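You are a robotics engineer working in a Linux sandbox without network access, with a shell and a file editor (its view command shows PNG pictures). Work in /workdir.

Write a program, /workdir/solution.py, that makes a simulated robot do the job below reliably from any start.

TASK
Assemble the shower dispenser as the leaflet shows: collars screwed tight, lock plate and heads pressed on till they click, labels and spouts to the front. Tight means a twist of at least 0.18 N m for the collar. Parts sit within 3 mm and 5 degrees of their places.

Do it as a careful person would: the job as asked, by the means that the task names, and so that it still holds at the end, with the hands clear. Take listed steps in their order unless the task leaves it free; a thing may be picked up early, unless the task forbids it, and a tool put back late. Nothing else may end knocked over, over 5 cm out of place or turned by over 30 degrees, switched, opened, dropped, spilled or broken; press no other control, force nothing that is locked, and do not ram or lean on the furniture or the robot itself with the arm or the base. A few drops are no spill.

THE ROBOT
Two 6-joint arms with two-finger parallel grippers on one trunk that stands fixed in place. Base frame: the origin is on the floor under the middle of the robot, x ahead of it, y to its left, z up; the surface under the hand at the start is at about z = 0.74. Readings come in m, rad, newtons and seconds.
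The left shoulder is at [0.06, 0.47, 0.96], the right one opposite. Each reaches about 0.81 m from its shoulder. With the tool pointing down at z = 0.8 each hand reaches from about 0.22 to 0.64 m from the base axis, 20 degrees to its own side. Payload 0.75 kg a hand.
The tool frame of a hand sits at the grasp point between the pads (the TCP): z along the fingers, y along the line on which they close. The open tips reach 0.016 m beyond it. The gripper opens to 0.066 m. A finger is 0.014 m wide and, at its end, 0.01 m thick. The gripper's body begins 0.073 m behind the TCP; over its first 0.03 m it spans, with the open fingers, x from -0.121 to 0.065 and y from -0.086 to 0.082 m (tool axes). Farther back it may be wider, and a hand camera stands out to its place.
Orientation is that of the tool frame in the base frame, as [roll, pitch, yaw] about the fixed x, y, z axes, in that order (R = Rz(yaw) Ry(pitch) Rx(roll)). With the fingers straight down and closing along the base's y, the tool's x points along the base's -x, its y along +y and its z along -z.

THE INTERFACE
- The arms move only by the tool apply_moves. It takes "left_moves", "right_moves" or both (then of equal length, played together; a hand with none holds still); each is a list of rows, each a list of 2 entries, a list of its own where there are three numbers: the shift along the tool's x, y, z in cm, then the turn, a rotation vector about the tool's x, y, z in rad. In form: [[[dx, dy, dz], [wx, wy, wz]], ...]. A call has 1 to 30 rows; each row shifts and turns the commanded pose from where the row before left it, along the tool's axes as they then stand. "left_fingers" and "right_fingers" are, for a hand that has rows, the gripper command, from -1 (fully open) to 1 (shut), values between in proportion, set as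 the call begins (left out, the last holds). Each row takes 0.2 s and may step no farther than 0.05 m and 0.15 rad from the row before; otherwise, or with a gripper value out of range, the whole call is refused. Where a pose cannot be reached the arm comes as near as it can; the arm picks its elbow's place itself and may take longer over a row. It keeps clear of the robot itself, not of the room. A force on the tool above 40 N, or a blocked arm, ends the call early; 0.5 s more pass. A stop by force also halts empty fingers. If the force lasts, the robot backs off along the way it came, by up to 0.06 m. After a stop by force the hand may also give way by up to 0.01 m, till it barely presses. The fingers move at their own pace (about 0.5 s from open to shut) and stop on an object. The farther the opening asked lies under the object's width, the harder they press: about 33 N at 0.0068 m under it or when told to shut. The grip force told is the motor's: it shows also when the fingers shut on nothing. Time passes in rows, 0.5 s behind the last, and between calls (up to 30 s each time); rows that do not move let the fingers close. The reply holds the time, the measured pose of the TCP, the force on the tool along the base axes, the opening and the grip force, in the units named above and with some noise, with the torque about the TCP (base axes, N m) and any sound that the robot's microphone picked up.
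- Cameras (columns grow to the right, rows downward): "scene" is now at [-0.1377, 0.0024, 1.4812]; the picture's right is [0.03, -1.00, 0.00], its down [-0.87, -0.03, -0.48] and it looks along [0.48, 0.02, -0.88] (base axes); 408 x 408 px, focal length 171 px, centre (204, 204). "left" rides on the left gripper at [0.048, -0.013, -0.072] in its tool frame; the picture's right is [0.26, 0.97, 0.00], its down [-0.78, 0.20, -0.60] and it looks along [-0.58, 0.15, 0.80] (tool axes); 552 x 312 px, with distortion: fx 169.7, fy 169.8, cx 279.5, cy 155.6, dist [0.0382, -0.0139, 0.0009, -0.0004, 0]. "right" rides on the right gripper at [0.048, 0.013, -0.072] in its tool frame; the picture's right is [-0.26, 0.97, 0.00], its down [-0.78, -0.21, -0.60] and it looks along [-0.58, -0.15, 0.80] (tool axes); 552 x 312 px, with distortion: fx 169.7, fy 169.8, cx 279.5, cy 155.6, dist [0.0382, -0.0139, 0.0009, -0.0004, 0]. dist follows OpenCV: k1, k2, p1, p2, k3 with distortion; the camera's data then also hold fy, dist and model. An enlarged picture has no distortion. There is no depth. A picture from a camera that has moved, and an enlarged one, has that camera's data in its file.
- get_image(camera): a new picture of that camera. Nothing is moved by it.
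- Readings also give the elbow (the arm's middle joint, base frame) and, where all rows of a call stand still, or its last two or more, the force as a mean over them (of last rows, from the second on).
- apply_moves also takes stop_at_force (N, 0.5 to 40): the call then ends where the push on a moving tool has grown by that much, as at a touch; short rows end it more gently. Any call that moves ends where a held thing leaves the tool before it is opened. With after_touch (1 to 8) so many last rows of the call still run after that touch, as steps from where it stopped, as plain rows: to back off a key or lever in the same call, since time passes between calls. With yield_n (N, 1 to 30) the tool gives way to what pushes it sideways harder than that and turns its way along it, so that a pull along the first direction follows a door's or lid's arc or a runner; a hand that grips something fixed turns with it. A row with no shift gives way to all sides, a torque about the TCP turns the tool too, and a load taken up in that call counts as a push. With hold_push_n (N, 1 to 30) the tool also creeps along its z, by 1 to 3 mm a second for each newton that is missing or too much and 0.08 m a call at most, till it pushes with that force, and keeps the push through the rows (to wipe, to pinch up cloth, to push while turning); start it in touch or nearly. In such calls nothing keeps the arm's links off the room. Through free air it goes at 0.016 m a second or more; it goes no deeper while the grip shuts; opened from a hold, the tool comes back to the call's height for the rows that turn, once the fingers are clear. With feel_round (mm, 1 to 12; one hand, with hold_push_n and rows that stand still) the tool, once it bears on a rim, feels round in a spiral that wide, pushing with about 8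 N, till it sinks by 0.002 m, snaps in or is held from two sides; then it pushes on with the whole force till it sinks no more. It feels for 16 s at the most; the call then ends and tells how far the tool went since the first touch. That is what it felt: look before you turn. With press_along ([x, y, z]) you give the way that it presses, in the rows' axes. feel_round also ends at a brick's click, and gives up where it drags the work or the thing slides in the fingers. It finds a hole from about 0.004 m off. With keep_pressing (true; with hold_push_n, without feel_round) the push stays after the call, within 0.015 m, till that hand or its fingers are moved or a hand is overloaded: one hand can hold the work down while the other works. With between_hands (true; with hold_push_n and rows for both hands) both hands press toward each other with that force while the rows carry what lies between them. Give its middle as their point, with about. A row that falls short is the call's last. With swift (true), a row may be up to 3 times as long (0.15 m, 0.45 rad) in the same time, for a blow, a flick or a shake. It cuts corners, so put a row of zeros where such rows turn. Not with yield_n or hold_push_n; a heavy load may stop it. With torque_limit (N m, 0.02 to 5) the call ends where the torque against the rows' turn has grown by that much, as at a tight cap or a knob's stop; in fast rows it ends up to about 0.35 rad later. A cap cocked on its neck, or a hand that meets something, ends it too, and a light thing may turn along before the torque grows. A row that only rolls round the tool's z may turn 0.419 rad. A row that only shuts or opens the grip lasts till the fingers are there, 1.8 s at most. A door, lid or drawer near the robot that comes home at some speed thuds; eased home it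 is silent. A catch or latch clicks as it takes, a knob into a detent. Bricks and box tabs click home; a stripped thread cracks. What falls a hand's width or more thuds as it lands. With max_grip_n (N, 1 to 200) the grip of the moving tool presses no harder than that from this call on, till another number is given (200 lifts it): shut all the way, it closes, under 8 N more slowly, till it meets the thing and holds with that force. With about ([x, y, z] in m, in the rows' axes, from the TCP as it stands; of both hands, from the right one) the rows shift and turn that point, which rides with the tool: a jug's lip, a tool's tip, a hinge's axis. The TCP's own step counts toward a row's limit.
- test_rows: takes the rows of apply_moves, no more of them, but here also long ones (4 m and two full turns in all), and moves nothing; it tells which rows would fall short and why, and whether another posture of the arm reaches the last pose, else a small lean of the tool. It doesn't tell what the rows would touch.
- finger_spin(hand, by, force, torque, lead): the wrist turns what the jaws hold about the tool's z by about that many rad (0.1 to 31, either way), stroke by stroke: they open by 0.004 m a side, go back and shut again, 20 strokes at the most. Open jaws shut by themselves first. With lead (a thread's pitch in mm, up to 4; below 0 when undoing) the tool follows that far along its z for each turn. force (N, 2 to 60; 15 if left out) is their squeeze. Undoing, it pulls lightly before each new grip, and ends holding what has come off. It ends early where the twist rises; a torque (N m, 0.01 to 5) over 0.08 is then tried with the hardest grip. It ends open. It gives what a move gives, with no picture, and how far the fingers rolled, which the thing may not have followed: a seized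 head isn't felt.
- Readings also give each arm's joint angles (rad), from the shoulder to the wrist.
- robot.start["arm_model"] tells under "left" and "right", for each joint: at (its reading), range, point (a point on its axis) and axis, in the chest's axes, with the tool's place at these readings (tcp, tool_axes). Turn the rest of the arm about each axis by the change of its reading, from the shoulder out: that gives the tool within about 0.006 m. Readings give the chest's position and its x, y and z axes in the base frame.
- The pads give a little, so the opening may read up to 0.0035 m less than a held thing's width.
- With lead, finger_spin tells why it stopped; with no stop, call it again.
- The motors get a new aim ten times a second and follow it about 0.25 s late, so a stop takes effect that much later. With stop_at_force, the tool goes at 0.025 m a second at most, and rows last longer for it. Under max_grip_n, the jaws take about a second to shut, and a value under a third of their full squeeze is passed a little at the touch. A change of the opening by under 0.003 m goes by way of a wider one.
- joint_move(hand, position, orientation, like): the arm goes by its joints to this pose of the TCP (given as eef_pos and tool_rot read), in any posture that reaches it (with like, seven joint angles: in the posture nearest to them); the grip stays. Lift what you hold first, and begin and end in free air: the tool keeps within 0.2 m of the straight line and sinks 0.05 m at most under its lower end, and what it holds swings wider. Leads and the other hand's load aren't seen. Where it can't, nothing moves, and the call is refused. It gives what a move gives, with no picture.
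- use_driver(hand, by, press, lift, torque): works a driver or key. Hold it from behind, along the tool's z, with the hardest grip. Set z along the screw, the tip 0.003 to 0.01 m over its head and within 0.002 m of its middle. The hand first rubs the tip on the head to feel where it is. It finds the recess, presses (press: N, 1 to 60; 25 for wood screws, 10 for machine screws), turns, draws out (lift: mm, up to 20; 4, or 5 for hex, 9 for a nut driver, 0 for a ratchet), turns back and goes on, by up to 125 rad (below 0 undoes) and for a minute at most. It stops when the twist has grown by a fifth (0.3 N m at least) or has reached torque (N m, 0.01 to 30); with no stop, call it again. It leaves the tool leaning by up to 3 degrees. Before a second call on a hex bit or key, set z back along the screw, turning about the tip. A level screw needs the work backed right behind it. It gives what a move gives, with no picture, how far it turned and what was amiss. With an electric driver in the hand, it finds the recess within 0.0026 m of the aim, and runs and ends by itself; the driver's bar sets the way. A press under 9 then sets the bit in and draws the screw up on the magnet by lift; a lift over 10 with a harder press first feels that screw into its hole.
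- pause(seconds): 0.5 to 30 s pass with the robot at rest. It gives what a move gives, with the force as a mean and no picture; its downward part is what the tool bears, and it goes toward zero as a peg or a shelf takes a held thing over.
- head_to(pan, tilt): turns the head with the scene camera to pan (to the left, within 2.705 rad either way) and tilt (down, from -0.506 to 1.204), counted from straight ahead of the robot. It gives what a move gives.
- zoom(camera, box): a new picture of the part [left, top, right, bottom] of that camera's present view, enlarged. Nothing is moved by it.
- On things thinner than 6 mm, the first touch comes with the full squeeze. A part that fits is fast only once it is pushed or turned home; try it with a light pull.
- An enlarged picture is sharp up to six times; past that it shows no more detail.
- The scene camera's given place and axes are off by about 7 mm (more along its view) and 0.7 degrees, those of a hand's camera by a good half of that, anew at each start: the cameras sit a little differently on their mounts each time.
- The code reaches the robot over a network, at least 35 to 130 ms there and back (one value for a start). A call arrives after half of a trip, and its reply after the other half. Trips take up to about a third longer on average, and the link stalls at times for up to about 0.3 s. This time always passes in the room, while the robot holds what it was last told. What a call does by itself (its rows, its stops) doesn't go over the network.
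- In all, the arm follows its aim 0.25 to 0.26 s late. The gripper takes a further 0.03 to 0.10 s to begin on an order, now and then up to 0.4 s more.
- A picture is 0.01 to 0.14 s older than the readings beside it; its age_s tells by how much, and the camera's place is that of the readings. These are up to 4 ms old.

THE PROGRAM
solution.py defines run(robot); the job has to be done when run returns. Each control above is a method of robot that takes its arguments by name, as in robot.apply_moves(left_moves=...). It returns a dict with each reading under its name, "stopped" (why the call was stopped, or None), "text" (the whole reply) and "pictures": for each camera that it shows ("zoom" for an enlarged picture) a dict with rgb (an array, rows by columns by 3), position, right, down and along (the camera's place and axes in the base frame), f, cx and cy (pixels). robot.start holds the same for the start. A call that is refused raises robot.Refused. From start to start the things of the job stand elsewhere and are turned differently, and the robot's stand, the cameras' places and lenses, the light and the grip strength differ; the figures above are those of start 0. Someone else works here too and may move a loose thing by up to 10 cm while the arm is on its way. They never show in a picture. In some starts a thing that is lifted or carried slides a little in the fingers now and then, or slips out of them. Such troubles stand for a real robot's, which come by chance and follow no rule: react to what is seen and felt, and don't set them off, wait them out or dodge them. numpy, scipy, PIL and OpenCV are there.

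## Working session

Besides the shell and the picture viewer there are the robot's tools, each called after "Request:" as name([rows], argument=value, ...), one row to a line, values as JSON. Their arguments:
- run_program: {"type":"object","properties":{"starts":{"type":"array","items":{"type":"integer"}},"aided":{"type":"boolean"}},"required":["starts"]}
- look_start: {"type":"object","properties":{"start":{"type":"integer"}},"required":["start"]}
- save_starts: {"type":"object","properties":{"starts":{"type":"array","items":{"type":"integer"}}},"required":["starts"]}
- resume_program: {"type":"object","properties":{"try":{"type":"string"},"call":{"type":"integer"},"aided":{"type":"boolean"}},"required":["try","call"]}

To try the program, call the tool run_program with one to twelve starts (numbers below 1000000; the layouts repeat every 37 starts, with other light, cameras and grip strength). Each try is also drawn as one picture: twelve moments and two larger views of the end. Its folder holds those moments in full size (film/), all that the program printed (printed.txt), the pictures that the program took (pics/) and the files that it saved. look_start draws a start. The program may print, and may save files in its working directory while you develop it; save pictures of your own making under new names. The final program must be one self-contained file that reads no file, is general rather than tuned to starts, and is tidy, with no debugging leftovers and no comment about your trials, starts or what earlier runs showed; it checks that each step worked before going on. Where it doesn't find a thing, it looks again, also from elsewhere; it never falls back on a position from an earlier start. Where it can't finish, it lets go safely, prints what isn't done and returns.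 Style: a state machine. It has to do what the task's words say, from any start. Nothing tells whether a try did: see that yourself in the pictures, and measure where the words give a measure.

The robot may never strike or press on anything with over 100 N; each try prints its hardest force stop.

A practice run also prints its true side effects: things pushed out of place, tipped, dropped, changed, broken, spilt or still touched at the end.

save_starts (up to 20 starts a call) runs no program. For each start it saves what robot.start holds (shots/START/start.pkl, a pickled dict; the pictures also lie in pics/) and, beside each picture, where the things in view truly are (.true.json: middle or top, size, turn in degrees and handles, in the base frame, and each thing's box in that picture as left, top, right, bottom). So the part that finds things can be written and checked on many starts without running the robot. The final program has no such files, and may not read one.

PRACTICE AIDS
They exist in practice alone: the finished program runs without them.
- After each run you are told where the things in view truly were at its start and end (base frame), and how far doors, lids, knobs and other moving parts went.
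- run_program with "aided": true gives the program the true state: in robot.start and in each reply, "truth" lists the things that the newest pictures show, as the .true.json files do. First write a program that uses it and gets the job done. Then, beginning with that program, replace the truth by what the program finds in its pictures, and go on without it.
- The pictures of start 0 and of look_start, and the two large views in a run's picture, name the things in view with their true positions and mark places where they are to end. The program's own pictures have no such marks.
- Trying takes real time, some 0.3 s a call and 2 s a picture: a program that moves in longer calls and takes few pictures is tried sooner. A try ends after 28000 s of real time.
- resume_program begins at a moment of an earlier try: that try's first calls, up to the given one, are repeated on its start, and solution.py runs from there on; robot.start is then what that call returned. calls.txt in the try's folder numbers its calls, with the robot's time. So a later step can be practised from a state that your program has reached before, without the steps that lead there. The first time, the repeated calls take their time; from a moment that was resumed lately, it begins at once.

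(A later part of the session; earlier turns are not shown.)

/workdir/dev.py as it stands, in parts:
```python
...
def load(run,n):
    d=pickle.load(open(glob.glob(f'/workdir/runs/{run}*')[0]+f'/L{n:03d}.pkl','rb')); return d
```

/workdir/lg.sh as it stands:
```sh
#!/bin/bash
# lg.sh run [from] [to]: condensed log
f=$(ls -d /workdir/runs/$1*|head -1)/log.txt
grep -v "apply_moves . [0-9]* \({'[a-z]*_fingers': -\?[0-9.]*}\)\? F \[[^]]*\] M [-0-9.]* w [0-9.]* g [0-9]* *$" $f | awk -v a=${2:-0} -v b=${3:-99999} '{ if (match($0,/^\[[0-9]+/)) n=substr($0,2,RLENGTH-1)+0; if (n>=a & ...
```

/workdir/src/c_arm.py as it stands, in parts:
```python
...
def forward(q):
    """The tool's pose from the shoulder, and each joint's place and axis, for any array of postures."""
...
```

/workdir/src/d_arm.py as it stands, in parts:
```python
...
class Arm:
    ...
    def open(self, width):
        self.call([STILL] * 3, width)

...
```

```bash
def travel(world, arm, q, width=None):
    """Takes the tool, and what it holds, over all that is in the way to a posture."""
    load = load_of(world, arm)
    path = Room(world.bodies(but=load)).route(arm, q, load)
    if path is None:
        raise Trouble('no free way for the %s hand' % arm.side)
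    if not arm.follow(path[(len(path) - 1) % 2::2], width):
        raise Trouble('the %s arm was stopped on its way' % arm.side)


def park(world, arms):
    for arm in arms:
        if np.abs(arm.q - parking(arm)).max() > 0.1:
            travel(world, arm, parking(arm))


def bring(world, arm, goal, width=None):
    """Travels to a pose of the tool with the other arm out of the way. An arm that has not yet been seen
    against the board goes by way of a look at the bracket."""
    park(world, [other for other in world.arms if other is not arm])
    if not len(arm.drift.postures):
        get_bearings(world, arm)
    q, play = arm.posture(goal)
    if play < 0:
        raise Trouble('out of reach of the %s hand' % arm.side)
    travel(world, arm, q, width)


def get_bearings(world, arm):
    tilt, yaw, x, y, z = ((0, 50, 0.07, 0.12, 0.23), (0, 20, 0.12, 0.2, 0.25), (-15, 70, 0.03, 0.16, 0.22))[arm.attempts % 3]
    arm.attempts += 1
    goal = frame(turn(-arm.sign * yaw * DEG * Z) @ DOWN, (x, arm.sign * y, z)) @ spin(Y, tilt * DEG)
    for _ in range(30):
        if arm.posture(goal)[1] < 0.3:
            goal = frame(p=0.01 * unit((arm.mount[:3, 3] - goal[:3, 3]) * (1, 1, 0))) @ goal
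    travel(world, arm, arm.posture(goal)[0], OPEN)
    if not (arm.calibrated or world.calibrate(arm)):
        raise Trouble('the %s camera does not make out the fingers' % arm.side)
    world.look(arm)


def examine(world, arm, thing):
    """Looks at a loose part; where it is not as expected, seeks it close by. Tells whether it has stayed put."""
    before = thing.pose
    views = world.look(arm, [thing])
    if thing.credit < GOOD:
        world.find(thing, views, thing.kind.centre(before), 0.13, (thing.credit, thing.local))
        if thing.found and apart(thing.kind, thing.pose, before) > 4 * MM:
            world.look(arm, [thing])
    thing.found = thing.sure = thing.credit > FAIR
    if not thing.found:
        world.phantoms.append(thing.kind.centre(before))
    return thing.found and apart(thing.kind, thing.pose, before) < 8 * MM


def take(world, move):
    """Goes to a part, grips it and lifts it free. Tells whether the part was still where the move expected it."""
    arm, thing, back = move.arm, move.thing, move.thing.kind.grasps.back
    bring(world, arm, move.taking(back), move.opening)
    if not examine(world, arm, thing):
        return False
    arm.settle(move.taking(back), across=2 * MM, height=5 * MM, angle=1.5 * DEG)
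    arm.glide(move.taking(14 * MM))
    if not examine(world, arm, thing):
        arm.glide(arm.pose() @ shift(z=14 * MM - back))
        return False
    arm.settle(move.taking(14 * MM), height=4 * MM)
    arm.glide(move.taking())
    arm.settle(move.taking(), across=1.2 * MM, tries=4)
    if not arm.grip(move.width):
        raise Trouble('the %s did not come into the fingers' % thing.name)
    thing.attach(arm.tool)
    thing.local[1, 3] = inv(move.grasp)[1, 3]
    thing.doubt = spread(1.5, 0.5, 1.5, 1.5, 2.5, 1.5)
    lift(world, arm, thing)
    return True


def lift(world, arm, thing):
    arm.glide(shift(z=rise_from(Room(world.bodies(but=thing)), thing)) @ arm.pose())


def watch(world, move, points=None):
    """Looks at the held part, and at the part that it is to go on."""
    return world.look(move.arm, [move.thing] + [move.seat.on] * isinstance(move.seat.on, Thing), points)


def aim(world, move, station, aside=np.zeros(3)):
    """Holds the part at a station over its seat, looking and correcting till it is centred."""
    arm, thing, seat = move.arm, move.thing, move.seat
    height, level = seat.stations[station]
    across, angle = (0.6 * MM, min(0.8 * DEG, 0.8 * MM / thing.kind.bounds[1, 1])) if station else (1.5 * MM, 1.2 * DEG)
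    for _ in range(4):
        shown = around(thing.kind.bounds[1, 0] / MM, (level / MM,), 4) if station else thing.kind.hull
        watch(world, move, np.vstack([carry(thing.pose, shown), seat.pose[:3, 3] + (level + height - 8 * MM) * Z]))
        goal, point = frame(p=aside) @ move.placing(height), carry(thing.local, (0, 0, level))
        away, askew = arm.miss(goal, point)
        if length(away[:2]) < across and length(askew) < 1.2 * angle:
            return
        if arm.settle(goal, point, 0.8 * across, 2 * MM, angle) and length(away[:2]) < 3 * across and length(askew) < 2 * DEG:
            return
    if length(arm.miss(goal, point)[0][:2]) > 3 * MM:
        raise Trouble('the %s cannot be brought over its place' % thing.name)


def deliver(world, move):
    bring(world, move.arm, move.placing(move.seat.stations[0, 0]))
    for station, (height, _) in enumerate(move.seat.stations):
        if station:
            move.arm.glide(move.placing(height))
        aim(world, move, station)


def sink(move, aside=np.zeros(3)):
    """Lowers the part in short steps till it rests or is caught. Gives how far above its seat it has stayed."""
    arm, rest = move.arm, move.seat.rest
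    beyond = 0 if move.thing.kind is PLATE else 4 * MM
    height, stalls = -arm.miss(move.placing(0))[0][2], 0
    while stalls < 2 and height > rest - beyond + 1.5 * MM:
        goal = max(height - (8 if height > rest + 12 * MM else 6) * MM - 2 * MM * stalls, rest - beyond)
        arm.glide(frame(p=aside) @ move.placing(goal), touch=True)
        height, before = -arm.miss(move.placing(0))[0][2], height
        stalls = (2 if height < rest + 2 * MM else stalls + 1) if before - height < 0.5 * (before - goal) else 0
    return height


def insert(world, move):
    """Lowers the part into its seat; where it catches on the way, lifts it, aims afresh and tries again."""
    arm, thing, seat = move.arm, move.thing, move.seat
    aside = np.zeros(3)
    for attempt in range(5):
        if sink(move, aside) < seat.rest + 5 * MM:
            watch(world, move)
            if seat.misfit(thing)[1] < seat.rest + 4 * MM:
                return
        aside = min(attempt, 2) * 0.5 * MM * vec(np.cos(2.4 * attempt), np.sin(2.4 * attempt), 0)
        arm.glide(move.placing(seat.stations[1, 0]))
        aim(world, move, 1, aside)
    raise Trouble('the %s does not go into its place' % thing.name)


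def let_go(move):
    arm, thing = move.arm, move.thing
    thing.attach(None)
    thing.doubt = spread(1, 1, 1.5, 1, 1, 1)
    arm.open(move.opening)
    arm.glide(arm.pose() @ shift(z=-thing.kind.grasps.back))


def withdraw(world, arm):
    """After a mishap: takes a hand out from among the parts, with its load if it still has one."""
    load = load_of(world, arm)
    if load and arm.width < 4 * MM:
        load.attach(None)
        load.found = load.sure = False
        arm.held_width, load = 0.0, None
    if load:
        load.doubt = SLID
        lift(world, arm, load)
    else:
        if arm.shut and arm.width > 2 * MM:
            arm.open(arm.width + 14 * MM)
        if Room(world.bodies()).hand_gaps(arm, arm.pose()[None], arm.q[None], vec(arm.width))[0].min() < 15 * MM:
            arm.glide(arm.pose() @ shift(z=-45 * MM))


# ---------------------------------------------------------------- pressing a part home

MOST_FORCE = 32


def fingertips(thing, yaws, tilts):
    """Poses of the tool that have the tips of the fingers on top of a part."""
    top = frame(p=carry(thing.pose, thing.kind.bounds[1] * Z)) @ spin(Z, heading(thing.pose) + yaws)
    return top @ frame(DOWN) @ spin(Y, tilts) @ shift(z=-16 * MM)


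def press_home(world, seat):
    """Presses on the top of the plate or a head with the fingertips. Tells whether it clicked."""
    thing, room = seat.part, Room(world.bodies(but=seat.part))
    width, step = (52 * MM, 180) if thing.kind is PLATE else (6 * MM, 30)
    turns = np.array(list(product(range(0, 360, step), fan(30, 10)))) * DEG
    tools = fingertips(thing, *turns.T)
    costs = np.array([room.strain(arm, tools, width) + room.strain(arm, shift(z=50 * MM) @ tools, width) for arm in world.arms])
    a, k = np.unravel_index((costs + 2 * np.abs(turns[:, 1])).argmin(), costs.shape)
    arm = world.arms[a]
    bring(world, arm, shift(z=50 * MM) @ fingertips(thing, *turns[k]), width)
    for height, lower in ((50, 8), (8, -1)):
        world.look(arm, [thing])
        arm.settle(shift(z=height * MM) @ fingertips(thing, *turns[k]), (0, 0, 16 * MM), 1.5 * MM, 3 * MM)
        arm.glide(shift(z=lower * MM) @ fingertips(thing, *turns[k]), touch=lower < 0)
    clicked = arm.press(MOST_FORCE)
    thing.doubt = spread(0.5, 0.5, 2, 1, 1, 0.5)
    arm.glide(shift(z=45 * MM) @ arm.pose())
    world.look(arm, [thing])
    return clicked


# ---------------------------------------------------------------- screwing a collar tight

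PITCH = 3.2 * MM
TIGHT = 0.3
COLLAR_OPENING = 45 * MM


def collar_grasp(collar, angles, tilt):
    return frame(p=collar.pose[:3, 3] + 11 * MM * Z) @ spin(Z, angles) @ frame(DOWN) @ spin(Y, tilt) @ shift(z=-8 * MM)


def plan_stroke(world, collar, at_hand):
    """The arm, the tool's tilt and its first and last angle about the collar that make the longest clockwise turn."""
    room, angles, options = Room(world.bodies(but=collar)), -np.arange(0, 720, 6) * DEG, []
    for arm, tilt in product(world.arms, vec(0, 6, -6, 12, -12, 20, -20, 30, -30) * DEG):
        tools = collar_grasp(collar, angles, tilt)
        q, play = arm.posture(tools)
        free = (room.strain(arm, tools, COLLAR_OPENING) < NEVER) & (play > 0.17)
        breaks = np.flatnonzero(np.r_[True, ~(free[1:] & free[:-1]) | (np.abs(np.diff(q, axis=0)).max(1) > 0.25), True])
        k = np.diff(breaks).argmax()
        first, last = angles[breaks[k]], angles[breaks[k + 1] - 1]
        ease = min(np.median(play[breaks[k]:breaks[k + 1]]), 0.5)
        options.append((first - last - 6 * abs(tilt) + 4 * ease + 0.3 * (arm is at_hand), arm, tilt, first, last))
    _, arm, tilt, first, last = max(options, key=lambda option: option[0])
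    if first - last < 0.6:
        raise Trouble('no hand can turn the collar')
    return arm, tilt, first, last


def screw(arm, collar, tilt, first, angles, push=4 * MM, **options):
    """Takes the tool round the collar's axis through some angles, following the thread with a light push."""
    tools = shift(z=(angles - first) * PITCH / (2 * np.pi) - push) @ collar_grasp(collar, angles, tilt)
    return arm.follow(arm.posture(tools)[0], touch=True, wait=3, **options)


def stroke(arm, seat, tilt, first, last, idle):
    """Turns the held collar: briskly while it is well above its seat, by little steps where its twist rises. Tells
    whether it has come tight, and the angle reached. The twists felt while it ran free are added to idle."""
    collar, angle, near, strong = seat.part, first, 0, 0
    brisk = max(last, first - (seat.misfit(collar)[1] - 1.3 * MM) * 2 * np.pi / PITCH)
    while angle > last + 0.03:
        if near:
            angles, options = vec(angle - 0.03), {}
        elif angle > brisk + 0.2:
            angles, options = np.arange(angle - 0.13, brisk - 0.07, -0.13)[:24], {'torque_limit': 0.2}
        else:
            angles, options = np.arange(angle - 0.06, last - 0.04, -0.06)[:25], {'torque_limit': 0.12}
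        free = screw(arm, collar, tilt, first, angles, **options)
        angle = angles[-1] if free else angle + wrap(heading(arm.pose()) - heading(collar_grasp(collar, angle, tilt)) + 1.5) - 1.5
        felt = arm.reply[arm.side + '_moment'][2]
        twist = felt - np.clip(np.median(idle), 0, 0.2)
        strong = strong + 1 if twist > 0.22 else 0
        if (twist > TIGHT and strong > 1) or twist > 1.4 * TIGHT or strong > 5:
            return True, angle
        if free and not near and twist < 0.13:
            idle.append(felt)
        near = 4 if twist > 0.13 else max(near - 1, not free)
    return False, angle


def swing(arm, collar, tilt, start, end):
    """Takes the open fingers round the collar."""
    angles = np.linspace(start, end, int(abs(end - start) / 0.14) + 2)
    if not arm.follow(arm.posture(collar_grasp(collar, angles, tilt))[0]):
        raise Trouble('the %s hand was stopped beside the collar' % arm.side)


def tighten(world, seat, at_hand):
    """Screws the collar down stroke by stroke, with a look before each grip; where it binds above its seat, turns it
    back first. Tells whether it has come tight."""
    collar, bottle, idle = seat.part, seat.on, [0.06]
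    arm, tilt, first, last = plan_stroke(world, collar, at_hand)
    bring(world, arm, collar_grasp(collar, first, tilt) @ shift(z=-40 * MM), COLLAR_OPENING)
    world.look(arm, [collar, bottle])
    arm.settle(collar_grasp(collar, first, tilt) @ shift(z=-40 * MM), across=2 * MM, height=4 * MM, angle=1.5 * DEG)
    arm.glide(collar_grasp(collar, first, tilt))
    turned, tight = 0.0, False
    while not tight and turned < 4.5 * 2 * np.pi:
        world.look(arm, [collar, bottle])
        if not seat.holds(collar):
            break
        arm.settle(collar_grasp(collar, first, tilt), across=0.8 * MM)
        if not arm.grip(32 * MM):
            raise Trouble('the collar did not come into the fingers')
        height = arm.pose()[2, 3]
        tight, angle = stroke(arm, seat, tilt, first, last, idle)
        turned += first - angle
        collar.local = shift(z=arm.pose()[2, 3] - height) @ collar.local
        collar.doubt = spread(0.7, 0.7, 1.5, 1, 1, 1)
        arm.open(COLLAR_OPENING)
        if not tight:
            swing(arm, collar, tilt, angle, first)
    world.look(arm, [collar, bottle])
    if tight and seat.misfit(collar)[1] > 2.5 * MM:
        swing(arm, collar, tilt, angle, last)
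        arm.grip(32 * MM)
        screw(arm, collar, tilt, last, np.arange(last, first, 0.1), 0.0)
        arm.open(COLLAR_OPENING)
        tight, collar.doubt = False, JOLTED
    arm.glide(arm.pose() @ shift(z=-35 * MM))
    return tight
E
cat > src/j_job.py <<'E'
# ---------------------------------------------------------------- the state machine

MOST_TROUBLES = 30
HEAD_POSES = ((0, 0.9), (0.1, 1.05), (-0.1, 0.75))
PATCHES = np.array(list(product((-70, 90, 250), (-300, -100, 100, 300), (60,)))) * MM


class Job:
    """Each state is a method that does one step, checks it, and gives the next state."""

    def __init__(self, robot):
        self.robot, self.world = robot, World(robot)
        self.move = self.thing = self.seat = self.arm = None
        self.troubles = self.head_turns = 0
        self.ready = self.surveyed = False
        self.unsearched, self.searches = [], 0

    def run(self):
        state = self.prepare
        while state:
            try:
                state = state()
            except (Trouble, self.robot.Refused) as trouble:
                print('Trouble: %s.' % trouble)
                self.troubles += 1
                state = self.recover if self.troubles < MOST_TROUBLES else self.give_up

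    def prepare(self):
        """Takes the hands out of the scene camera's way, and finds the board."""
        for arm in self.world.arms:
            if np.abs(arm.q - parking(arm)).max() > 0.1:
                arm.follow(np.linspace(arm.q, parking(arm), 12)[1:])
        pan, tilt = HEAD_POSES[self.head_turns % len(HEAD_POSES)]
        self.head_turns += 1
        self.robot.head_to(pan=pan, tilt=tilt)
        self.ready = self.world.find_board()
        if not self.ready:
            raise Trouble('the board is not to be seen')
        self.world.find_leaflet()
        return self.survey

    def survey(self):
        park(self.world, self.world.arms)
        self.ready = self.surveyed = self.world.survey()
        if not self.ready:
            raise Trouble('the board has moved')
        return self.choose

    def choose(self):
        """Picks what to do next within the leaflet's first step that is not yet done."""
        world = self.world
        if self.move and self.move.thing.held:
            return self.carry
        self.move = None
        step = next((step for step in world.steps if not all(seat.done for seat in step)), None)
        if step is None:
            return self.finish
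        for self.seat in step:
            if self.seat.part and not self.seat.done:
                return self.fasten
        parts = [thing for thing in world.things if not thing.seat and any(seat.takes(thing) for seat in step)]
        for self.thing in parts:
            if not self.thing.found:
                return self.search if self.surveyed else self.survey
            if self.thing.credit < FAIR or world.seat_under(self.thing):
                return self.inspect
        known = [thing for thing in parts if thing.labelled() or len(thing.eyes) > 3]
        self.thing = min(parts, key=lambda thing: len(thing.eyes))
        if known:
            self.move = best_move(world, known, step)
        return self.take if self.move else self.inspect

    def search(self):
        """Looks for a missing part through a hand's camera, patch by patch outward from where it was last."""
        world, thing = self.world, self.thing
        if not self.unsearched:
            self.searches += 1
            if self.searches > 4:
                return self.give_up
            self.unsearched = sorted(PATCHES, key=lambda patch: -length(patch - thing.centre))
        middle = self.unsearched.pop()
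        points = middle + CORNERS * vec(80, 100, 60) * MM
        arm, pose = viewpoint(world, points, shun=thing.eyes)
        if arm:
            bring(world, arm, pose)
            world.find(thing, world.look(arm, points=points * (1, 1, 0.3)), middle * (1, 1, 0), 0.17)
            thing.found, thing.sure = thing.credit > FAIR, False
            thing.eyes.append(arm.camera.pose[:3, 3])
        if thing.found:
            self.unsearched, thing.eyes = [], []
            return self.inspect
        return self.search if self.unsearched else self.prepare

    def inspect(self):
        """Takes a close look at a part, from a new side; at a bottle, from one where its label may be."""
        world, thing = self.world, self.thing
        if len(thing.eyes) > 7:
            return self.give_up
        sides = [] if thing.labelled() else [(thing.pose @ spin(Z, k * np.pi / 2))[:3, :3] @ -X for k in np.flatnonzero(thing.faces >= 0)]
        arm, pose = viewpoint(world, carry(thing.pose, thing.kind.core), sides, thing.eyes)
        thing.eyes.append(thing.centre if arm is None else (pose @ arm.camera.local)[:3, 3])
        if arm is None:
            thing.found = self.surveyed = False
            return self.choose
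        bring(world, arm, pose)
        self.arm = arm
        return self.check

    def check(self):
        """Looks at a part from where the hand is, and counts it as in a seat if it is."""
        world, thing = self.world, self.thing
        if not examine(world, self.arm, thing):
            self.surveyed = False
        seat = thing.found and thing.labelled() and world.seat_under(thing)
        if seat:
            seat.fill(thing)
            seat.done |= thing.clicked and seat.holds(thing, fastened=True)
        elif self.move and isinstance(self.move.seat, Seat):
            raise Trouble('the %s has not stayed in its place' % thing.name)
        return self.choose

    def take(self):
        self.arm, self.thing, self.surveyed = self.move.arm, self.move.thing, False
        self.thing.clicked = False
        if take(self.world, self.move):
            self.thing.eyes = []
            return self.carry
        self.troubles += 0.3
        return self.choose if self.troubles < MOST_TROUBLES else self.give_up

    def carry(self):
        """Brings the held part over its seat, or over a free spot where that has failed again and again."""
        move = self.move
        if move.failures > 1:
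            move.seat, move.turn = spot_for(self.world, move), np.eye(4)
        deliver(self.world, move)
        return self.put_in if isinstance(move.seat, Seat) else self.set_down

    def put_in(self):
        move, clicks = self.move, self.arm.clicks
        insert(self.world, move)
        if move.thing.kind is HEAD and self.arm.clicks == clicks:
            self.arm.press(MOST_FORCE)
        move.thing.clicked = self.arm.clicks > clicks and move.thing.kind is HEAD
        let_go(move)
        return self.check

    def set_down(self):
        sink(self.move)
        let_go(self.move)
        return self.check

    def fasten(self):
        """Screws a collar tight, or presses the plate or a head home."""
        world, seat, thing = self.world, self.seat, self.seat.part
        fast = tighten(world, seat, self.arm) if thing.kind is COLLAR else press_home(world, seat)
        thing.clicked |= fast
        seat.done = thing.clicked and seat.holds(thing, fastened=True)
        if not seat.done:
            if not seat.holds(thing) or thing.credit < 0.3:
                seat.empty()
            raise Trouble('the %s is not fast' % seat.name)
        return self.choose

    def recover(self):
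        if self.move:
            self.move.blame()
        for arm in self.world.arms:
            withdraw(self.world, arm)
        return self.survey if self.ready else self.prepare

    def finish(self):
        park(self.world, self.world.arms)
        print('The dispenser is assembled.')

    def give_up(self):
        """Sets down what is held, takes the hands away and tells what is left to do."""
        world, move = self.world, self.move
        try:
            for arm in world.arms:
                withdraw(world, arm)
            if move and move.thing.held:
                move.seat, move.turn = spot_for(world, move), np.eye(4)
                bring(world, move.arm, move.placing(25 * MM))
                sink(move)
                let_go(move)
            park(world, world.arms)
        except (Trouble, self.robot.Refused) as trouble:
            print('Trouble: %s.' % trouble)
        print('Not done: %s.' % ', '.join(seat.name for seat in world.seats if not seat.done))


def run(robot):
    Job(robot).run()
E
cat > /tmp/e2.py <<'E'
from ed import *
sub('d', ("self.calibrated, self.mountings = False, []", "self.calibrated, self.attempts, self.mountings = False, 0, []"))
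sub('f', ("self.found = self.sure = False\n        self.seat", "self.found = self.sure = self.clicked = False\n        self.seat"))
between('h', 'def viewpoint', None, '''def best_move(world, things, seats):
    """The cheapest move of one of some parts toward one of the seats, or None."""
    options = [(thing, [seat for seat in seats if seat.takes(thing)]) for thing in things]
    moves = [direct_move(world, *option) for option in options if option[0].labelled()]
    if min((move.cost for move in moves), default=NEVER) > 5:
        moves += [staged_move(world, *option) for option in options]
    move = min(moves, key=lambda move: move.cost)
    return move if move.cost < NEVER else None


def viewpoint(world, points, sides=(), shun=()):
    """An arm and a pose of its tool from which its camera sees the points well: if given, from one of some sides,
    and not from near some places."""
    room, middle, options = Room(world.bodies()), points.mean(0), []
    blockers = [body for body in world.bodies() if body.shape.outside(carry(inv(body.pose), middle)) > 3 * MM]
    for arm in world.arms:
        n = 2000
        turns = spin(Z, RANDOM.uniform(-np.pi, np.pi, n)) @ frame(turn(RANDOM.normal(0, (0.12, 0.3, 0), (n, 3))) @ DOWN)
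        tools = frame(p=middle) @ turns @ shift(RANDOM.uniform(0.03, 0.16, n), 0, -RANDOM.uniform(0.08, 0.22, n))
        eyes = (tools @ arm.camera.local)[:, :3, 3]
        sight = eyes - middle
        costs = room.strain(arm, tools, OPEN) + 4 * length(sight) + 0.2 * np.abs(arm.posture(tools, 1)[0] - arm.q).sum(1)
        costs += 0.8 * any(np.abs(other.q - parking(other)).max() > 0.1 for other in world.arms if other is not arm)
        if len(sides):
            costs += 10 * np.maximum(0.65 - (unit(sight) @ np.transpose(sides)).max(1), 0)
        for eye in shun:
            costs += 3 * np.exp(-(length(eyes - eye) / 0.08) ** 2)
        for k in np.argsort(costs)[:25]:
            if costs[k] < NEVER:
                hidden = np.mean(ranges(blockers, eyes[k], unit(points - eyes[k])) < length(points - eyes[k]))
                fingers = room.hand_gaps(arm, tools[k][None], arm.posture(tools[k][None])[0], vec(OPEN))[0]
                options.append((costs[k] + 6 * hidden + tightness(fingers[0], 12, 30), arm, tools[k]))
    cost, arm, tool = min(options, key=lambda option: option[0], default=(NEVER, None, None))
    return (arm, tool) if cost < NEVER else (None, None)
''')
sub('i', ('''def parking(arm):
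    return backward(frame(turn(arm.sign * 20 * DEG * Z) @ DOWN, (0.14, arm.sign * 0.11, 0.16)))[0]


''', ''), ('''        if np.abs(arm.q - parking(arm)).max() > 0.1:
            travel(world, arm, parking(arm))''', '''        if not arm.parked:
            travel(world, arm, arm.parking)'''))
sub('h', ("any(np.abs(other.q - parking(other)).max() > 0.1 for other in world.arms if other is not arm)", "any(not other.parked for other in world.arms if other is not arm)"))
sub('j', ('''            if np.abs(arm.q - parking(arm)).max() > 0.1:
                arm.follow(np.linspace(arm.q, parking(arm), 12)[1:])''', '''            if not arm.parked:
                arm.follow(np.linspace(arm.q, arm.parking, 12)[1:])'''),
('''        return self.search if self.unsearched else self.prepare''', '''        if self.unsearched:
            return self.search
        park(world, world.arms)
        return self.prepare'''))
sub('d', ('''        self.drift = Drift()
''', '''        self.parking = backward(frame(turn(self.sign * 20 * DEG * Z) @ DOWN, (0.14, self.sign * 0.11, 0.16)))[0]
        self.drift = Drift()
'''), ('''    def pose(self, q=None):''', '''    @property
    def parked(self):
        return np.abs(self.q - self.parking).max() < 0.1

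    def pose(self, q=None):'''))
between('dbg.py', '_look = World.look', '_survey = World', '''_look = World.look
def look(self, arm, focus=(), points=None, **k):
    before = snapshot(self); guess = arm.pose(); taken = []; failed = True
    _pic = self.picture
    def picture(*a, **k): taken.append(_pic(*a, **k)); return taken[-1]
    self.picture = picture
    try:
        views = _look(self, arm, focus, points, **k); failed = False
        return views
    finally:
        del self.picture
        Dbg.n += 1; bl = self.bodies() + arm.fingers
        log('LOOK', Dbg.n, arm.side, 'FAILED' if failed else '', 'tool', arm.pose()[:3, 3] * 1e3, 'moved', offset(guess, arm.pose()) * U, 'board %.2f %d' % support(taken[:1], [self.board, self.bracket], bl), 'br', (offset(np.eye(4), self.bracket.local) * U)[[0, 1, 5]])
        for t in focus: log('      ', show(t), 'inhand %s' % (np.r_[t.local[:3, 3] * 1e3, t.local[:3, 2] / DEG],) if t.held else '')
        pickle.dump(dict(before=before, after=snapshot(self), side=arm.side, focus=[self.things.index(t) for t in focus], points=points, pics=[v.picture for v in taken], truth=Dbg.truth, B=Dbg.B, call=Dbg.calls, k=k), open('L%03d.pkl' % Dbg.n, 'wb'))
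_relocate = relocate
def relocate(mover, *a):
    p = mover.local; r = _relocate(mover, *a)
    if r: log('  RELOCATED', getattr(mover, 'name', 'bracket'), offset(p, mover.local) * U)
    return r
''')
open('dbg.py','a').write('''def _state(name):
    f = getattr(Job, name)
    def g(self):
        if name != 'choose': log('STATE', name, self.thing.name if self.thing and name not in ('take', 'fasten') else '')
        if name == 'take': showmove(self.move)
        try: return f(self)
        except Exception as e:
            log('TROUBLE', repr(e)); raise
        finally:
            if name in ('check', 'fasten'):
                for s in self.world.seats:
                    if s.part is (self.thing if name == 'check' else self.seat.part) and s.part: log('MISFIT', s.name, s.done, np.array(s.misfit(s.part)) * [1e3, 1e3, 57.3])
    setattr(Job, name, g)
for _n in 'prepare survey choose search inspect check take carry put_in set_down fasten recover finish give_up'.split(): _state(_n)
_press = Arm.press
def press(self, *a, **k):
    _follow = self.follow; rec = [(self.q, self.aim, self.reply[self.side + '_ft_force'], self.reply[self.side + '_moment'])]; p0 = self.pose()
    def follow(*a, **k):
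        r = _follow(*a, **k); rec.append((self.q, self.aim, self.reply[self.side + '_ft_force'], self.reply[self.side + '_moment']))
        log('  press', offset(p0, self.pose()) * U, 'F', np.array(rec[-1][2]), 'clicks', self.clicks); return r
    self.follow = follow
    try: return _press(self, *a, **k)
    finally: del self.follow; pickle.dump(rec, open('P%04d.pkl' % Dbg.calls, 'wb'))
Arm.press = press
def dev_run(robot, edit=None, limit=8):
    global MOST_TROUBLES
    MOST_TROUBLES = limit; t0 = time.time()
    try:
        job = Job(Spy(robot))
        if edit: edit(job)
        job.run()
    except Exception:
        log(traceback.format_exc()); print(traceback.format_exc()[-700:])
    log('END real %.0f cpu %.0f' % (time.time() - t0, time.process_time() - Dbg.cpu))
''')
sub('dbg.py', ("if not t.seat: log('      ', t.found", "if not t.seat and (not t.sure or t.kind is BOTTLE): log('      ', t.found"))
E
python /tmp/e2.py
cat > exp.py <<'E'
def run(robot):
    def edit(job):
        w = job.world; w.steps = [w.steps[3]]
    dev_run(robot, edit, 3)
E
./mk.sh exp.py; python -m pyflakes solution.py 2>/dev/null | grep -v redefinition | head; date
```

```text
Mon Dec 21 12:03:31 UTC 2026
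```

Request:
run_program(starts=[1,4,14,18], aided=true)

```text
start 1: the program ran to its end; ended at 230 s after 132 calls; force stops 3, the hardest at 44 N; side effects: none; picture: runs/025_start1/film.png
truly, at the start (base frame, m): shampoo bottle middle [0.329, 0.112, 0.803], turned 126.0 degrees; pump middle [0.515, 0.24, 0.816], turned -90.0 degrees; conditioner bottle middle [0.44, 0.076, 0.803], turned 80.0 degrees; pump middle [0.515, 0.18, 0.816], turned -90.0 degrees; body wash bottle middle [0.267, 0.232, 0.803], turned 12.0 degrees; pump middle [0.515, 0.12, 0.816], turned -90.0 degrees; collar middle [0.34, -0.255, 0.758], turned -90.0 degrees; pump head middle [0.491, -0.275, 0.772], turned -90.0 degrees; collar middle [0.327, -0.317, 0.758], turned 38.0 degrees; pump head middle [0.491, -0.335, 0.772], turned -90.0 degrees; collar middle [0.34, -0.375, 0.758], turned -90.0 degrees; pump head middle [0.491, -0.395, 0.772], turned -90.0 degrees; lock plate middle [0.51, -0.09, 0.766], turned -90.0 degrees; dispenser bracket middle [0.345, -0.06, 0.806], turned -90.0 degrees; dispenser parts board middle [0.415, -0.06, 0.792], turned -90.0 degrees
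truly, at the end (base frame, m): shampoo bottle middle [0.329, 0.112, 0.803], turned 126.0 degrees; pump middle [0.515, 0.24, 0.816], turned -90.0 degrees; conditioner bottle middle [0.44, 0.076, 0.803], turned 80.0 degrees; pump middle [0.515, 0.18, 0.816], turned -90.0 degrees; body wash bottle middle [0.267, 0.232, 0.803], turned 12.0 degrees; pump middle [0.515, 0.12, 0.816], turned -90.0 degrees; collar middle [0.34, -0.255, 0.758], turned -90.0 degrees; pump head middle [0.491, -0.275, 0.772], turned -90.0 degrees; collar middle [0.327, -0.317, 0.758], turned 38.0 degrees; pump head middle [0.491, -0.335, 0.772], turned -90.0 degrees; collar middle [0.34, -0.375, 0.758], turned -90.0 degrees; pump head middle [0.491, -0.395, 0.772], turned -90.0 degrees; lock plate middle [0.345, -0.06, 0.854], turned -90.0 degrees; yellow cloth middle [0.419, 0.465, 0.746]
Trouble: the lock plate is not fast.
Trouble: the lock plate is not fast.
Trouble: the lock plate is not fast.
Not done: green bottle, blue bottle, orange bottle, pump in the green bottle, pump in the blue bottle, pump in the orange bottle, collar on the green bottle, collar on the blue bottle, collar on the orange bottle, lock plate, head on the pump in the green bottle, head on the pump in the blue bottle, head on the pump in the orange bottle.

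start 4: the program ran to its end; ended at 237 s after 140 calls; force stops 3, the hardest at 43 N; side effects: none; picture: runs/025_start4/film.png
truly, at the start (base frame, m): shampoo bottle middle [0.37, 0.267, 0.803], turned 155.0 degrees; pump middle [0.465, 0.39, 0.816], turned -90.0 degrees; conditioner bottle middle [0.408, 0.424, 0.803], turned 109.0 degrees; pump middle [0.465, 0.33, 0.816], turned -90.0 degrees; body wash bottle middle [0.265, 0.452, 0.803], turned -136.0 degrees; pump middle [0.465, 0.27, 0.816], turned -90.0 degrees; collar middle [0.31, -0.102, 0.758], turned 122.0 degrees; pump head middle [0.441, -0.125, 0.772], turned -90.0 degrees; collar middle [0.29, -0.165, 0.758], turned -90.0 degrees; pump head middle [0.441, -0.185, 0.772], turned -90.0 degrees; collar middle [0.29, -0.225, 0.758], turned -90.0 degrees; pump head middle [0.441, -0.245, 0.772], turned -90.0 degrees; lock plate middle [0.46, 0.06, 0.766], turned -90.0 degrees; dispenser bracket middle [0.295, 0.09, 0.806], turned -90.0 degrees; dispenser parts board middle [0.365, 0.09, 0.792], turned -90.0 degrees; leaflet middle [0.675, 0.138, 0.873], turned -83.0 degrees
truly, at the end (base frame, m): shampoo bottle middle [0.37, 0.267, 0.803], turned 155.0 degrees; pump middle [0.465, 0.39, 0.816], turned -90.0 degrees; conditioner bottle middle [0.408, 0.424, 0.803], turned 109.0 degrees; pump middle [0.465, 0.33, 0.816], turned -90.0 degrees; body wash bottle middle [0.265, 0.452, 0.803], turned -136.0 degrees; pump middle [0.465, 0.27, 0.816], turned -90.0 degrees; collar middle [0.31, -0.102, 0.758], turned 122.0 degrees; pump head middle [0.441, -0.125, 0.772], turned -90.0 degrees; collar middle [0.29, -0.165, 0.758], turned -90.0 degrees; pump head middle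 [0.441, -0.185, 0.772], turned -90.0 degrees; collar middle [0.29, -0.225, 0.758], turned -90.0 degrees; pump head middle [0.441, -0.245, 0.772], turned -90.0 degrees; lock plate middle [0.295, 0.09, 0.854], turned -90.0 degrees; yellow cloth middle [0.369, 0.615, 0.746]
Trouble: the lock plate is not fast.
Trouble: the lock plate is not fast.
Trouble: the lock plate is not fast.
Not done: green bottle, blue bottle, orange bottle, pump in the green bottle, pump in the blue bottle, pump in the orange bottle, collar on the green bottle, collar on the blue bottle, collar on the orange bottle, lock plate, head on the pump in the green bottle, head on the pump in the blue bottle, head on the pump in the orange bottle.

start 14: the program ran to its end; ended at 140 s after 51 calls; force stops 0; side effects: none; picture: runs/025_start14/film.png
truly, at the start (base frame, m): shampoo bottle middle [0.525, 0.389, 0.803], turned 111.0 degrees; conditioner bottle middle [0.551, 0.268, 0.803], turned -147.0 degrees; body wash bottle middle [0.368, 0.465, 0.803], turned 118.0 degrees; pump middle [0.615, 0.27, 0.816], turned -90.0 degrees; collar middle [0.44, -0.105, 0.758], turned -90.0 degrees; pump head middle [0.591, -0.125, 0.772], turned -90.0 degrees; collar middle [0.44, -0.165, 0.758], turned -90.0 degrees; pump head middle [0.591, -0.185, 0.772], turned -90.0 degrees; collar middle [0.44, -0.225, 0.758], turned -90.0 degrees; pump head middle [0.591, -0.245, 0.772], turned -90.0 degrees; lock plate middle [0.61, 0.06, 0.766], turned -90.0 degrees; dispenser bracket middle [0.445, 0.09, 0.806], turned -90.0 degrees; dispenser parts board middle [0.515, 0.09, 0.792], turned -90.0 degrees; yellow cloth middle [0.519, 0.615, 0.746]
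truly, at the end (base frame, m): shampoo bottle middle [0.525, 0.389, 0.803], turned 111.0 degrees; conditioner bottle middle [0.551, 0.268, 0.803], turned -147.0 degrees; pump middle [0.615, 0.33, 0.816], turned -90.0 degrees; body wash bottle middle [0.368, 0.465, 0.803], turned 118.0 degrees; pump middle [0.615, 0.27, 0.816], turned -90.0 degrees; collar middle [0.44, -0.105, 0.758], turned -90.0 degrees; pump head middle [0.591, -0.125, 0.772], turned -90.0 degrees; collar middle [0.44, -0.165, 0.758], turned -90.0 degrees; pump head middle [0.591, -0.185, 0.772], turned -90.0 degrees; collar middle [0.44, -0.225, 0.758], turned -90.0 degrees; pump head middle [0.591, -0.245, 0.772], turned -90.0 degrees; lock plate middle [0.61, 0.06, 0.766], turned -90.0 degrees
Not done: green bottle, blue bottle, orange bottle, pump in the green bottle, pump in the blue bottle, pump in the orange bottle, collar on the green bottle, collar on the blue bottle, collar on the orange bottle, lock plate, head on the pump in the green bottle, head on the pump in the blue bottle, head on the pump in the orange bottle.

start 18: the program ran to its end; ended at 240 s after 137 calls; force stops 3, the hardest at 43 N; side effects: none; picture: runs/025_start18/film.png
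truly, at the start (base frame, m): shampoo bottle middle [0.339, 0.306, 0.803], turned 2.0 degrees; pump middle [0.415, 0.34, 0.816], turned -90.0 degrees; conditioner bottle middle [0.239, 0.216, 0.803], turned -3.0 degrees; pump middle [0.415, 0.28, 0.816], turned -90.0 degrees; body wash bottle middle [0.548, 0.294, 0.765], turned -128.0 degrees; pump middle [0.415, 0.22, 0.816], turned -90.0 degrees; collar middle [0.24, -0.155, 0.758], turned -90.0 degrees; pump head middle [0.417, -0.171, 0.76], turned 0.0 degrees; collar middle [0.24, -0.215, 0.758], turned -90.0 degrees; pump head middle [0.391, -0.235, 0.772], turned -90.0 degrees; collar middle [0.24, -0.275, 0.758], turned -90.0 degrees; pump head middle [0.41, -0.303, 0.762], turned 127.0 degrees; lock plate middle [0.41, 0.01, 0.766], turned -90.0 degrees; dispenser bracket middle [0.245, 0.04, 0.806], turned -90.0 degrees; dispenser parts board middle [0.315, 0.04, 0.792], turned -90.0 degrees; leaflet middle [0.663, -0.029, 0.873], turned -98.0 degrees
truly, at the end (base frame, m): shampoo bottle middle [0.339, 0.306, 0.803], turned 2.0 degrees; pump middle [0.415, 0.34, 0.816], turned -90.0 degrees; conditioner bottle middle [0.239, 0.216, 0.803], turned -3.0 degrees; pump middle [0.415, 0.28, 0.816], turned -90.0 degrees; body wash bottle middle [0.548, 0.294, 0.765], turned -128.0 degrees; pump middle [0.415, 0.22, 0.816], turned -90.0 degrees; collar middle [0.24, -0.155, 0.758], turned -90.0 degrees; pump head middle [0.417, -0.171, 0.76], turned 0.0 degrees; collar middle [0.24, -0.215, 0.758], turned -90.0 degrees; pump head middle [0.391, -0.235, 0.772], turned -90.0 degrees; collar middle [0.24, -0.275, 0.758], turned -90.0 degrees; pump head middle [0.41, -0.304, 0.762], turned 126.0 degrees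; lock plate middle [0.245, 0.04, 0.854], turned -90.0 degrees; yellow cloth middle [0.319, 0.565, 0.746]
Trouble: the lock plate is not fast.
Trouble: the lock plate is not fast.
Trouble: the lock plate is not fast.
Not done: green bottle, blue bottle, orange bottle, pump in the green bottle, pump in the blue bottle, pump in the orange bottle, collar on the green bottle, collar on the blue bottle, collar on the orange bottle, lock plate, head on the pump in the green bottle, head on the pump in the blue bottle, head on the pump in the orange bottle.
```

```bash
cd /workdir; sed -i 's#runs/$1\*#runs/$1*$S#' lg.sh; W=200 ./lg.sh 025_start1 0 92 | grep -v "^\S* \S* True\|^\S* \S* False\|settle\|LOOK" | head -70; echo; W=200 ./lg.sh 025_start14 | grep "STATE\|MOVE\|TROUBLE\|END" | head -20; tail -1 runs/025_start*/log.txt
```

```text
[0 0s] STATE prepare 
[3 9s] head_to r 0 {'pan': 0, 'tilt': 0.9} F [5.4 -3.3 4.7] M -0.06 w 66.1 g 0 
[7 9s] STATE survey 
[14 9s] SURVEY
[14 9s] STATE take 
[14 9s] MOVE cost 0.55 right plate lock plate from [165.3 -31.8 26.2] z [-0. 0.2 -1. ] x [0. -1. -0.2] to [-0. -1.7 113.3] z [0. 0.2 -1. ] x [-0. -1. -0.2] w 46.0
[23 51s] glide True [0.3 3.7 -26.9 -0.5 -0.1 -0.3] -> [-1.9 1.6 0.4 -0.2 0.4 -0.2]
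[27 54s] glide True [-0.3 2.8 -14.4 0.1 -0. 0.1] -> [-0. -0.3 0.4 0.2 -0.1 0.1]
[28 55s] apply_moves r 4 {'max_grip_n': 200, 'right_fingers': 1.0} F [-7.1 -6.9 4.2] M 0.05 w 44.7 g 26 
[29 57s] glide True [0. 0. 30. 0. 0. 0.] -> [0.8 -0.6 2.2 -0.1 -0.4 -0.1]
[29 57s] STATE carry plate
[33 66s] RELOCATED plate [-0.8 -0.3 1. 0. -0.3 -0.4]
[36 70s] glide True [0.2 0.8 -34.4 0.1 -0. -0.3] -> [-1.7 -0.2 0.4 0.2 0. 0.5]
[39 72s] STATE put_in plate
[40 73s] glide True [-0. 0.2 -8. -0.1 -0. -0.3] -> [0.5 -0.9 -2.2 -0.4 0. 0.2]
[41 74s] glide True [0.5 -0.9 -8. -0.4 0. 0.2] -> [0.6 -0.4 -1.9 -0.4 0. -0. ]
[42 75s] glide True [0.6 -0.4 -6. -0.4 0. -0. ] -> [0.8 0.3 -1.5 -0.2 0.2 -0.1]
[43 76s] glide True [0.8 0.3 -3.3 -0.2 0.2 -0.1] -> [1.1 0.2 -1.1 -0. -0. 0. ]
[47 80s] glide True [-0.2 -7.8 44.3 0. 0. 0. ] -> [1.5 -0.8 -1. -0.1 -0. -0.1]
[47 80s] STATE check plate
[49 80s] MISFIT lock plate False [0.4 1.9 0.3]
[49 80s] STATE fasten 
[53 88s] glide True [-0.8 1. -42.3 -0.2 -0.7 -0. ] -> [-0.4 -1.4 0.2 -0.4 -0.1 0.2]
[56 91s] glide True [-1.1 -0.7 -8.1 -0.4 0.1 0.3] -> [0. 0.8 -0.5 0.2 0.1 -0. ]
[57 92s] apply_moves r 2 F [0. 0. 10.6] M -0.01 w 51.7 g 0 heard: snap
[57 92s] press [0.4 0.2 -2. 0. -0.1 0.2] F [0. 0. 10.6] clicks 0
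[58 92s] press [0.2 -0.2 -2. -0.1 -0.1 0.1] F [0.2 0.4 13.4] clicks 0
[59 94s] press [0.2 -0.2 -2. -0.1 -0.1 0.1] F [-1.2 -3.6 18.7] clicks 0
[60 94s] press [0.2 0.2 -2.2 0. -0.1 0.1] F [8.2 9.3 29.3] clicks 0
[61 95s] press [0.2 0.1 -2.3 0.1 -0. 0.1] F [3.5 2.4 32. ] clicks 0
[62 96s] press [0.1 -0.1 -2.3 -0. -0. 0.1] F [1.2 0.3 35.4] clicks 0
[63 97s] apply_moves r 2 F [-3.3 -5.8 -1.7] M 0.03 w 52.2 g 0 stopped in row 2 (right hand): the force on the tool passed its limit at 40 N (the readings are from after the stop); the commanded pose i
[63 97s] press [0.1 -0.2 -2. 0.1 0.1 0.1] F [-3.3 -5.8 -1.7] clicks 0
[64 98s] apply_moves r 1 F [-3.6 -5.5 -0.4] M 0.02 w 52.2 g 0 stops so far: 1, the hardest at 40 N
[65 100s] apply_moves r 7 F [2.6 2.1 -6.7] M 0.00 w 52.2 g 0 stops so far: 1, the hardest at 40 N
[65 100s] glide True [0. 0. 45. 0. 0. 0.] -> [0.4 0.5 3.4 0.4 -0.1 -0. ]
[67 100s] TROUBLE Trouble('the lock plate is not fast')
[67 100s] MISFIT lock plate False [0.1 0.5 0.8]
[67 100s] STATE recover plate
[67 100s] STATE survey plate
[68 108s] apply_moves r 30 F [13.4 4.6 2.2] M 0.01 w 52.2 g 0 stops so far: 1, the hardest at 40 N
[69 115s] apply_moves r 30 F [9. -2.7 3. ] M -0.02 w 52.2 g 0 stops so far: 1, the hardest at 40 N
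[70 119s] apply_moves r 19 F [5.1 -2.2 6.2] M 0.01 w 52.2 g 0 stops so far: 1, the hardest at 40 N
[77 119s] SURVEY
[77 119s] STATE fasten 
[78 129s] apply_moves r 30 {'right_fingers': -0.5757575757575759} F [-8.1 0.3 -3.8] M -0.01 w 52.2 g 0 stops so far: 1, the hardest at 40 N
[79 136s] apply_moves r 30 {'right_fingers': -0.5757575757575759} F [-9.4 -7.5 -2.2] M 0.02 w 52.2 g 0 stops so far: 1, the hardest at 40 N
[80 140s] apply_moves r 18 {'right_fingers': -0.5757575757575759} F [-7. -11.6 -0.3] M -0.01 w 52.2 g 0 stops so far: 1, the hardest at 40 N
[83 142s] apply_moves r 1 F [1.2 1.8 -6.8] M 0.03 w 52.2 g 0 stops so far: 1, the hardest at 40 N
[84 142s] apply_moves r 1 F [7.5 10.8 -2.2] M 0.00 w 52.2 g 0 stops so far: 1, the hardest at 40 N
[85 144s] apply_moves r 7 F [-0.4 1.5 4.4] M 0.05 w 52.2 g 0 stops so far: 1, the hardest at 40 N
[85 144s] glide True [1.4 0.3 -42.7 0.2 0. -0.2] -> [-0.1 -0.4 -1.7 0. -0.2 -0.1]
[88 147s] apply_moves r 3 F [1.1 1.5 5.7] M -0.01 w 52.2 g 0 stops so far: 1, the hardest at 40 N
[88 147s] glide True [-0.6 -0.7 -10.5 -0. -0.3 -0.3] -> [0.4 0.5 -0.1 -0.2 0. -0.3]
[89 148s] apply_moves r 2 F [0.6 0.4 11.1] M 0.00 w 51.2 g 0 stops so far: 1, the hardest at 40 N
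[89 148s] press [-0.1 -0.3 -0.2 0. -0.2 -0. ] F [0.6 0.4 11.1] clicks 0
[90 149s] apply_moves r 2 F [2.9 5.1 20. ] M -0.08 w 51.5 g 0 stops so far: 1, the hardest at 40 N
[90 149s] press [-0.1 -0.2 -0.3 0. -0.2 -0. ] F [2.9 5.1 20. ] clicks 0
[91 150s] apply_moves r 2 F [4.6 7. 23.9] M -0.03 w 51.4 g 0 stops so far: 1, the hardest at 40 N
[91 150s] press [-0.1 -0.4 -0.4 0. -0.1 -0. ] F [4.6 7. 23.9] clicks 0
[92 151s] apply_moves r 2 F [8. 13.3 33.4] M -0.12 w 51.3 g 0 stops so far: 1, the hardest at 40 N
[92 151s] press [-0.1 -0.4 -0.5 0. -0.1 0.1] F [8. 13.3 33.4] clicks 0

[0 0s] STATE prepare 
[7 9s] STATE survey 
[14 9s] STATE inspect plate
[21 54s] STATE check plate
[23 54s] STATE inspect plate
[24 60s] STATE check plate
[26 60s] STATE inspect plate
[27 66s] STATE check plate
[29 66s] STATE inspect plate
[31 79s] STATE check plate
[33 79s] STATE inspect plate
[34 85s] STATE check plate
[36 85s] STATE inspect plate
[37 94s] STATE check plate
[39 94s] STATE inspect plate
[41 106s] STATE check plate
[43 106s] STATE inspect plate
[45 115s] STATE check plate
[47 115s] STATE inspect plate
[47 115s] STATE give_up platetail: option used in invalid context -- 1
```

```bash
cd /workdir; grep -h "heard" runs/025*/log.txt | cut -c1-150; cat > t12.py <<'E'
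from dev import *
rows=[]
for f in sorted(glob.glob('runs/025*/P*.pkl')):
    rec=pickle.load(open(f,'rb'))[:-1]
    D=[];T=[]
    for q,aim,F,M in rec:
        tool,places,axes=forward(q); J=np.c_[np.cross(axes,tool[:3,3]-places),axes]
        D.append(aim-q); T.append(-J@np.r_[F,M])
    D,T=np.array(D),np.array(T); rows.append((D,T))
    print(f[5:],'q',rec[0][0],'K',np.array([np.polyfit(D[1:,j],T[1:,j],1)[0] for j in range(6)]),'rangeD',np.ptp(D[1:],axis=0)*1e3)
print(np.c_[rows[1][0]*1e3,rows[1][1]])
E
python t12.py; grep -h "stopped in row" runs/025_start1/log.txt | head -1 | cut -c1-500
```

```text
[57 92s]     apply_moves r 2  F [ 0.   0.  10.6] M -0.01 w 51.7 g 0  heard: snap
[64 101s]     apply_moves l 2  F [ 0.3 -1.3 16.4] M 0.07 w 52.4 g 1  heard: snap
[65 104s]     apply_moves l 2  F [ 1.2 -2.9 12.3] M 0.10 w 51.4 g 0  heard: snap
025_start1/P0064.pkl q [ 0.98  0.59  1.33 -0.01  1.21 -2.19] K [252.86 287.79 352.15   9.04 125.94   1.15] rangeD [ 1.24 50.01 27.05  3.88 11.74  4.46]
025_start1/P0095.pkl q [ 0.97  0.58  1.34 -0.02  1.18  0.95] K [ 92.6  347.23 423.39  16.49 891.92   5.43] rangeD [ 4.43 39.08 24.05  6.95  0.89 11.17]
025_start1/P0126.pkl q [ 0.97  0.59  1.34 -0.02  1.18  0.95] K [-126.11  203.54  124.67   85.22 -253.96    6.66] rangeD [ 1.54 50.65 26.14  6.16  7.39  5.91]
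025_start18/P0071.pkl q [-1.17  0.5   1.49  0.05  1.15 -1.16] K [ 367.72  263.5   229.82   36.84 -100.21  -31.89] rangeD [ 0.65 45.38 28.86  4.23  3.92  0.47]
025_start18/P0102.pkl q [-1.18  0.5   1.51  0.06  1.14 -1.17] K [ 76.71 205.49 142.42  24.5   20.05 -44.93] rangeD [ 5.07 48.22 24.37  3.06  5.7   2.75]
025_start18/P0131.pkl q [-1.18  0.5   1.51  0.06  1.13 -1.17] K [-397.04  246.38  246.96  -37.64   21.32    4.89] rangeD [ 0.53 29.36 13.99  1.98  9.56  7.56]
025_start4/P0071.pkl q [-1.02  0.43  1.6   0.04  1.12 -1.03] K [-138.09  265.69  267.9    56.49  -86.31   11.78] rangeD [ 0.85 43.78 24.53  7.64  3.86 10.67]
025_start4/P0102.pkl q [-1.02  0.43  1.6   0.03  1.11 -1.02] K [ 29.53 274.   252.44  38.5   38.16  -4.61] rangeD [ 5.19 35.39 20.63  5.46 10.72  7.7 ]
025_start4/P0134.pkl q [-1.02  0.43  1.6   0.03  1.12 -1.03] K [-356.99  267.71  231.32   67.39  -56.79    4.32] rangeD [ 1.24 44.4  25.81  5.1   3.7   7.02]
[[ 2.51 17.92 -2.21 -4.37  3.92  9.06  0.04  2.73  1.91 -0.02  0.11 -0.01]
 [ 1.71 30.03 10.47 -1.67  7.91  7.23  0.13  5.55  3.32  0.13  0.13  0.  ]
 [-2.72 39.63 16.6   5.28  8.48 -3.95 -0.17  9.99  6.97  0.08  0.73 -0.06]
 [-1.84 49.29 22.67  3.71  7.88 -2.41 -0.06 12.06  8.74  0.46  1.15 -0.  ]
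 [-1.82 59.17 28.29  3.9   8.67 -1.39 -0.36 16.93 13.13  0.2   2.11 -0.09]
 [-1.66 69.1  34.53  4.12  8.77 -1.21 -0.49 19.05 12.93  0.46  0.99 -0.08]]
[63 97s]     apply_moves r 2  F [-3.3 -5.8 -1.7] M 0.03 w 52.2 g 0 stopped in row 2 (right hand): the force on the tool passed its limit at 40 N (the readings are from after the stop); the commanded pose is now the measured one stops so far: 1, the hardest at 40 N | stopped in row 2 (right hand): the force on the tool passed its limit at 40 N (the readings are from after the stop); the commanded pose is now the measured one
```

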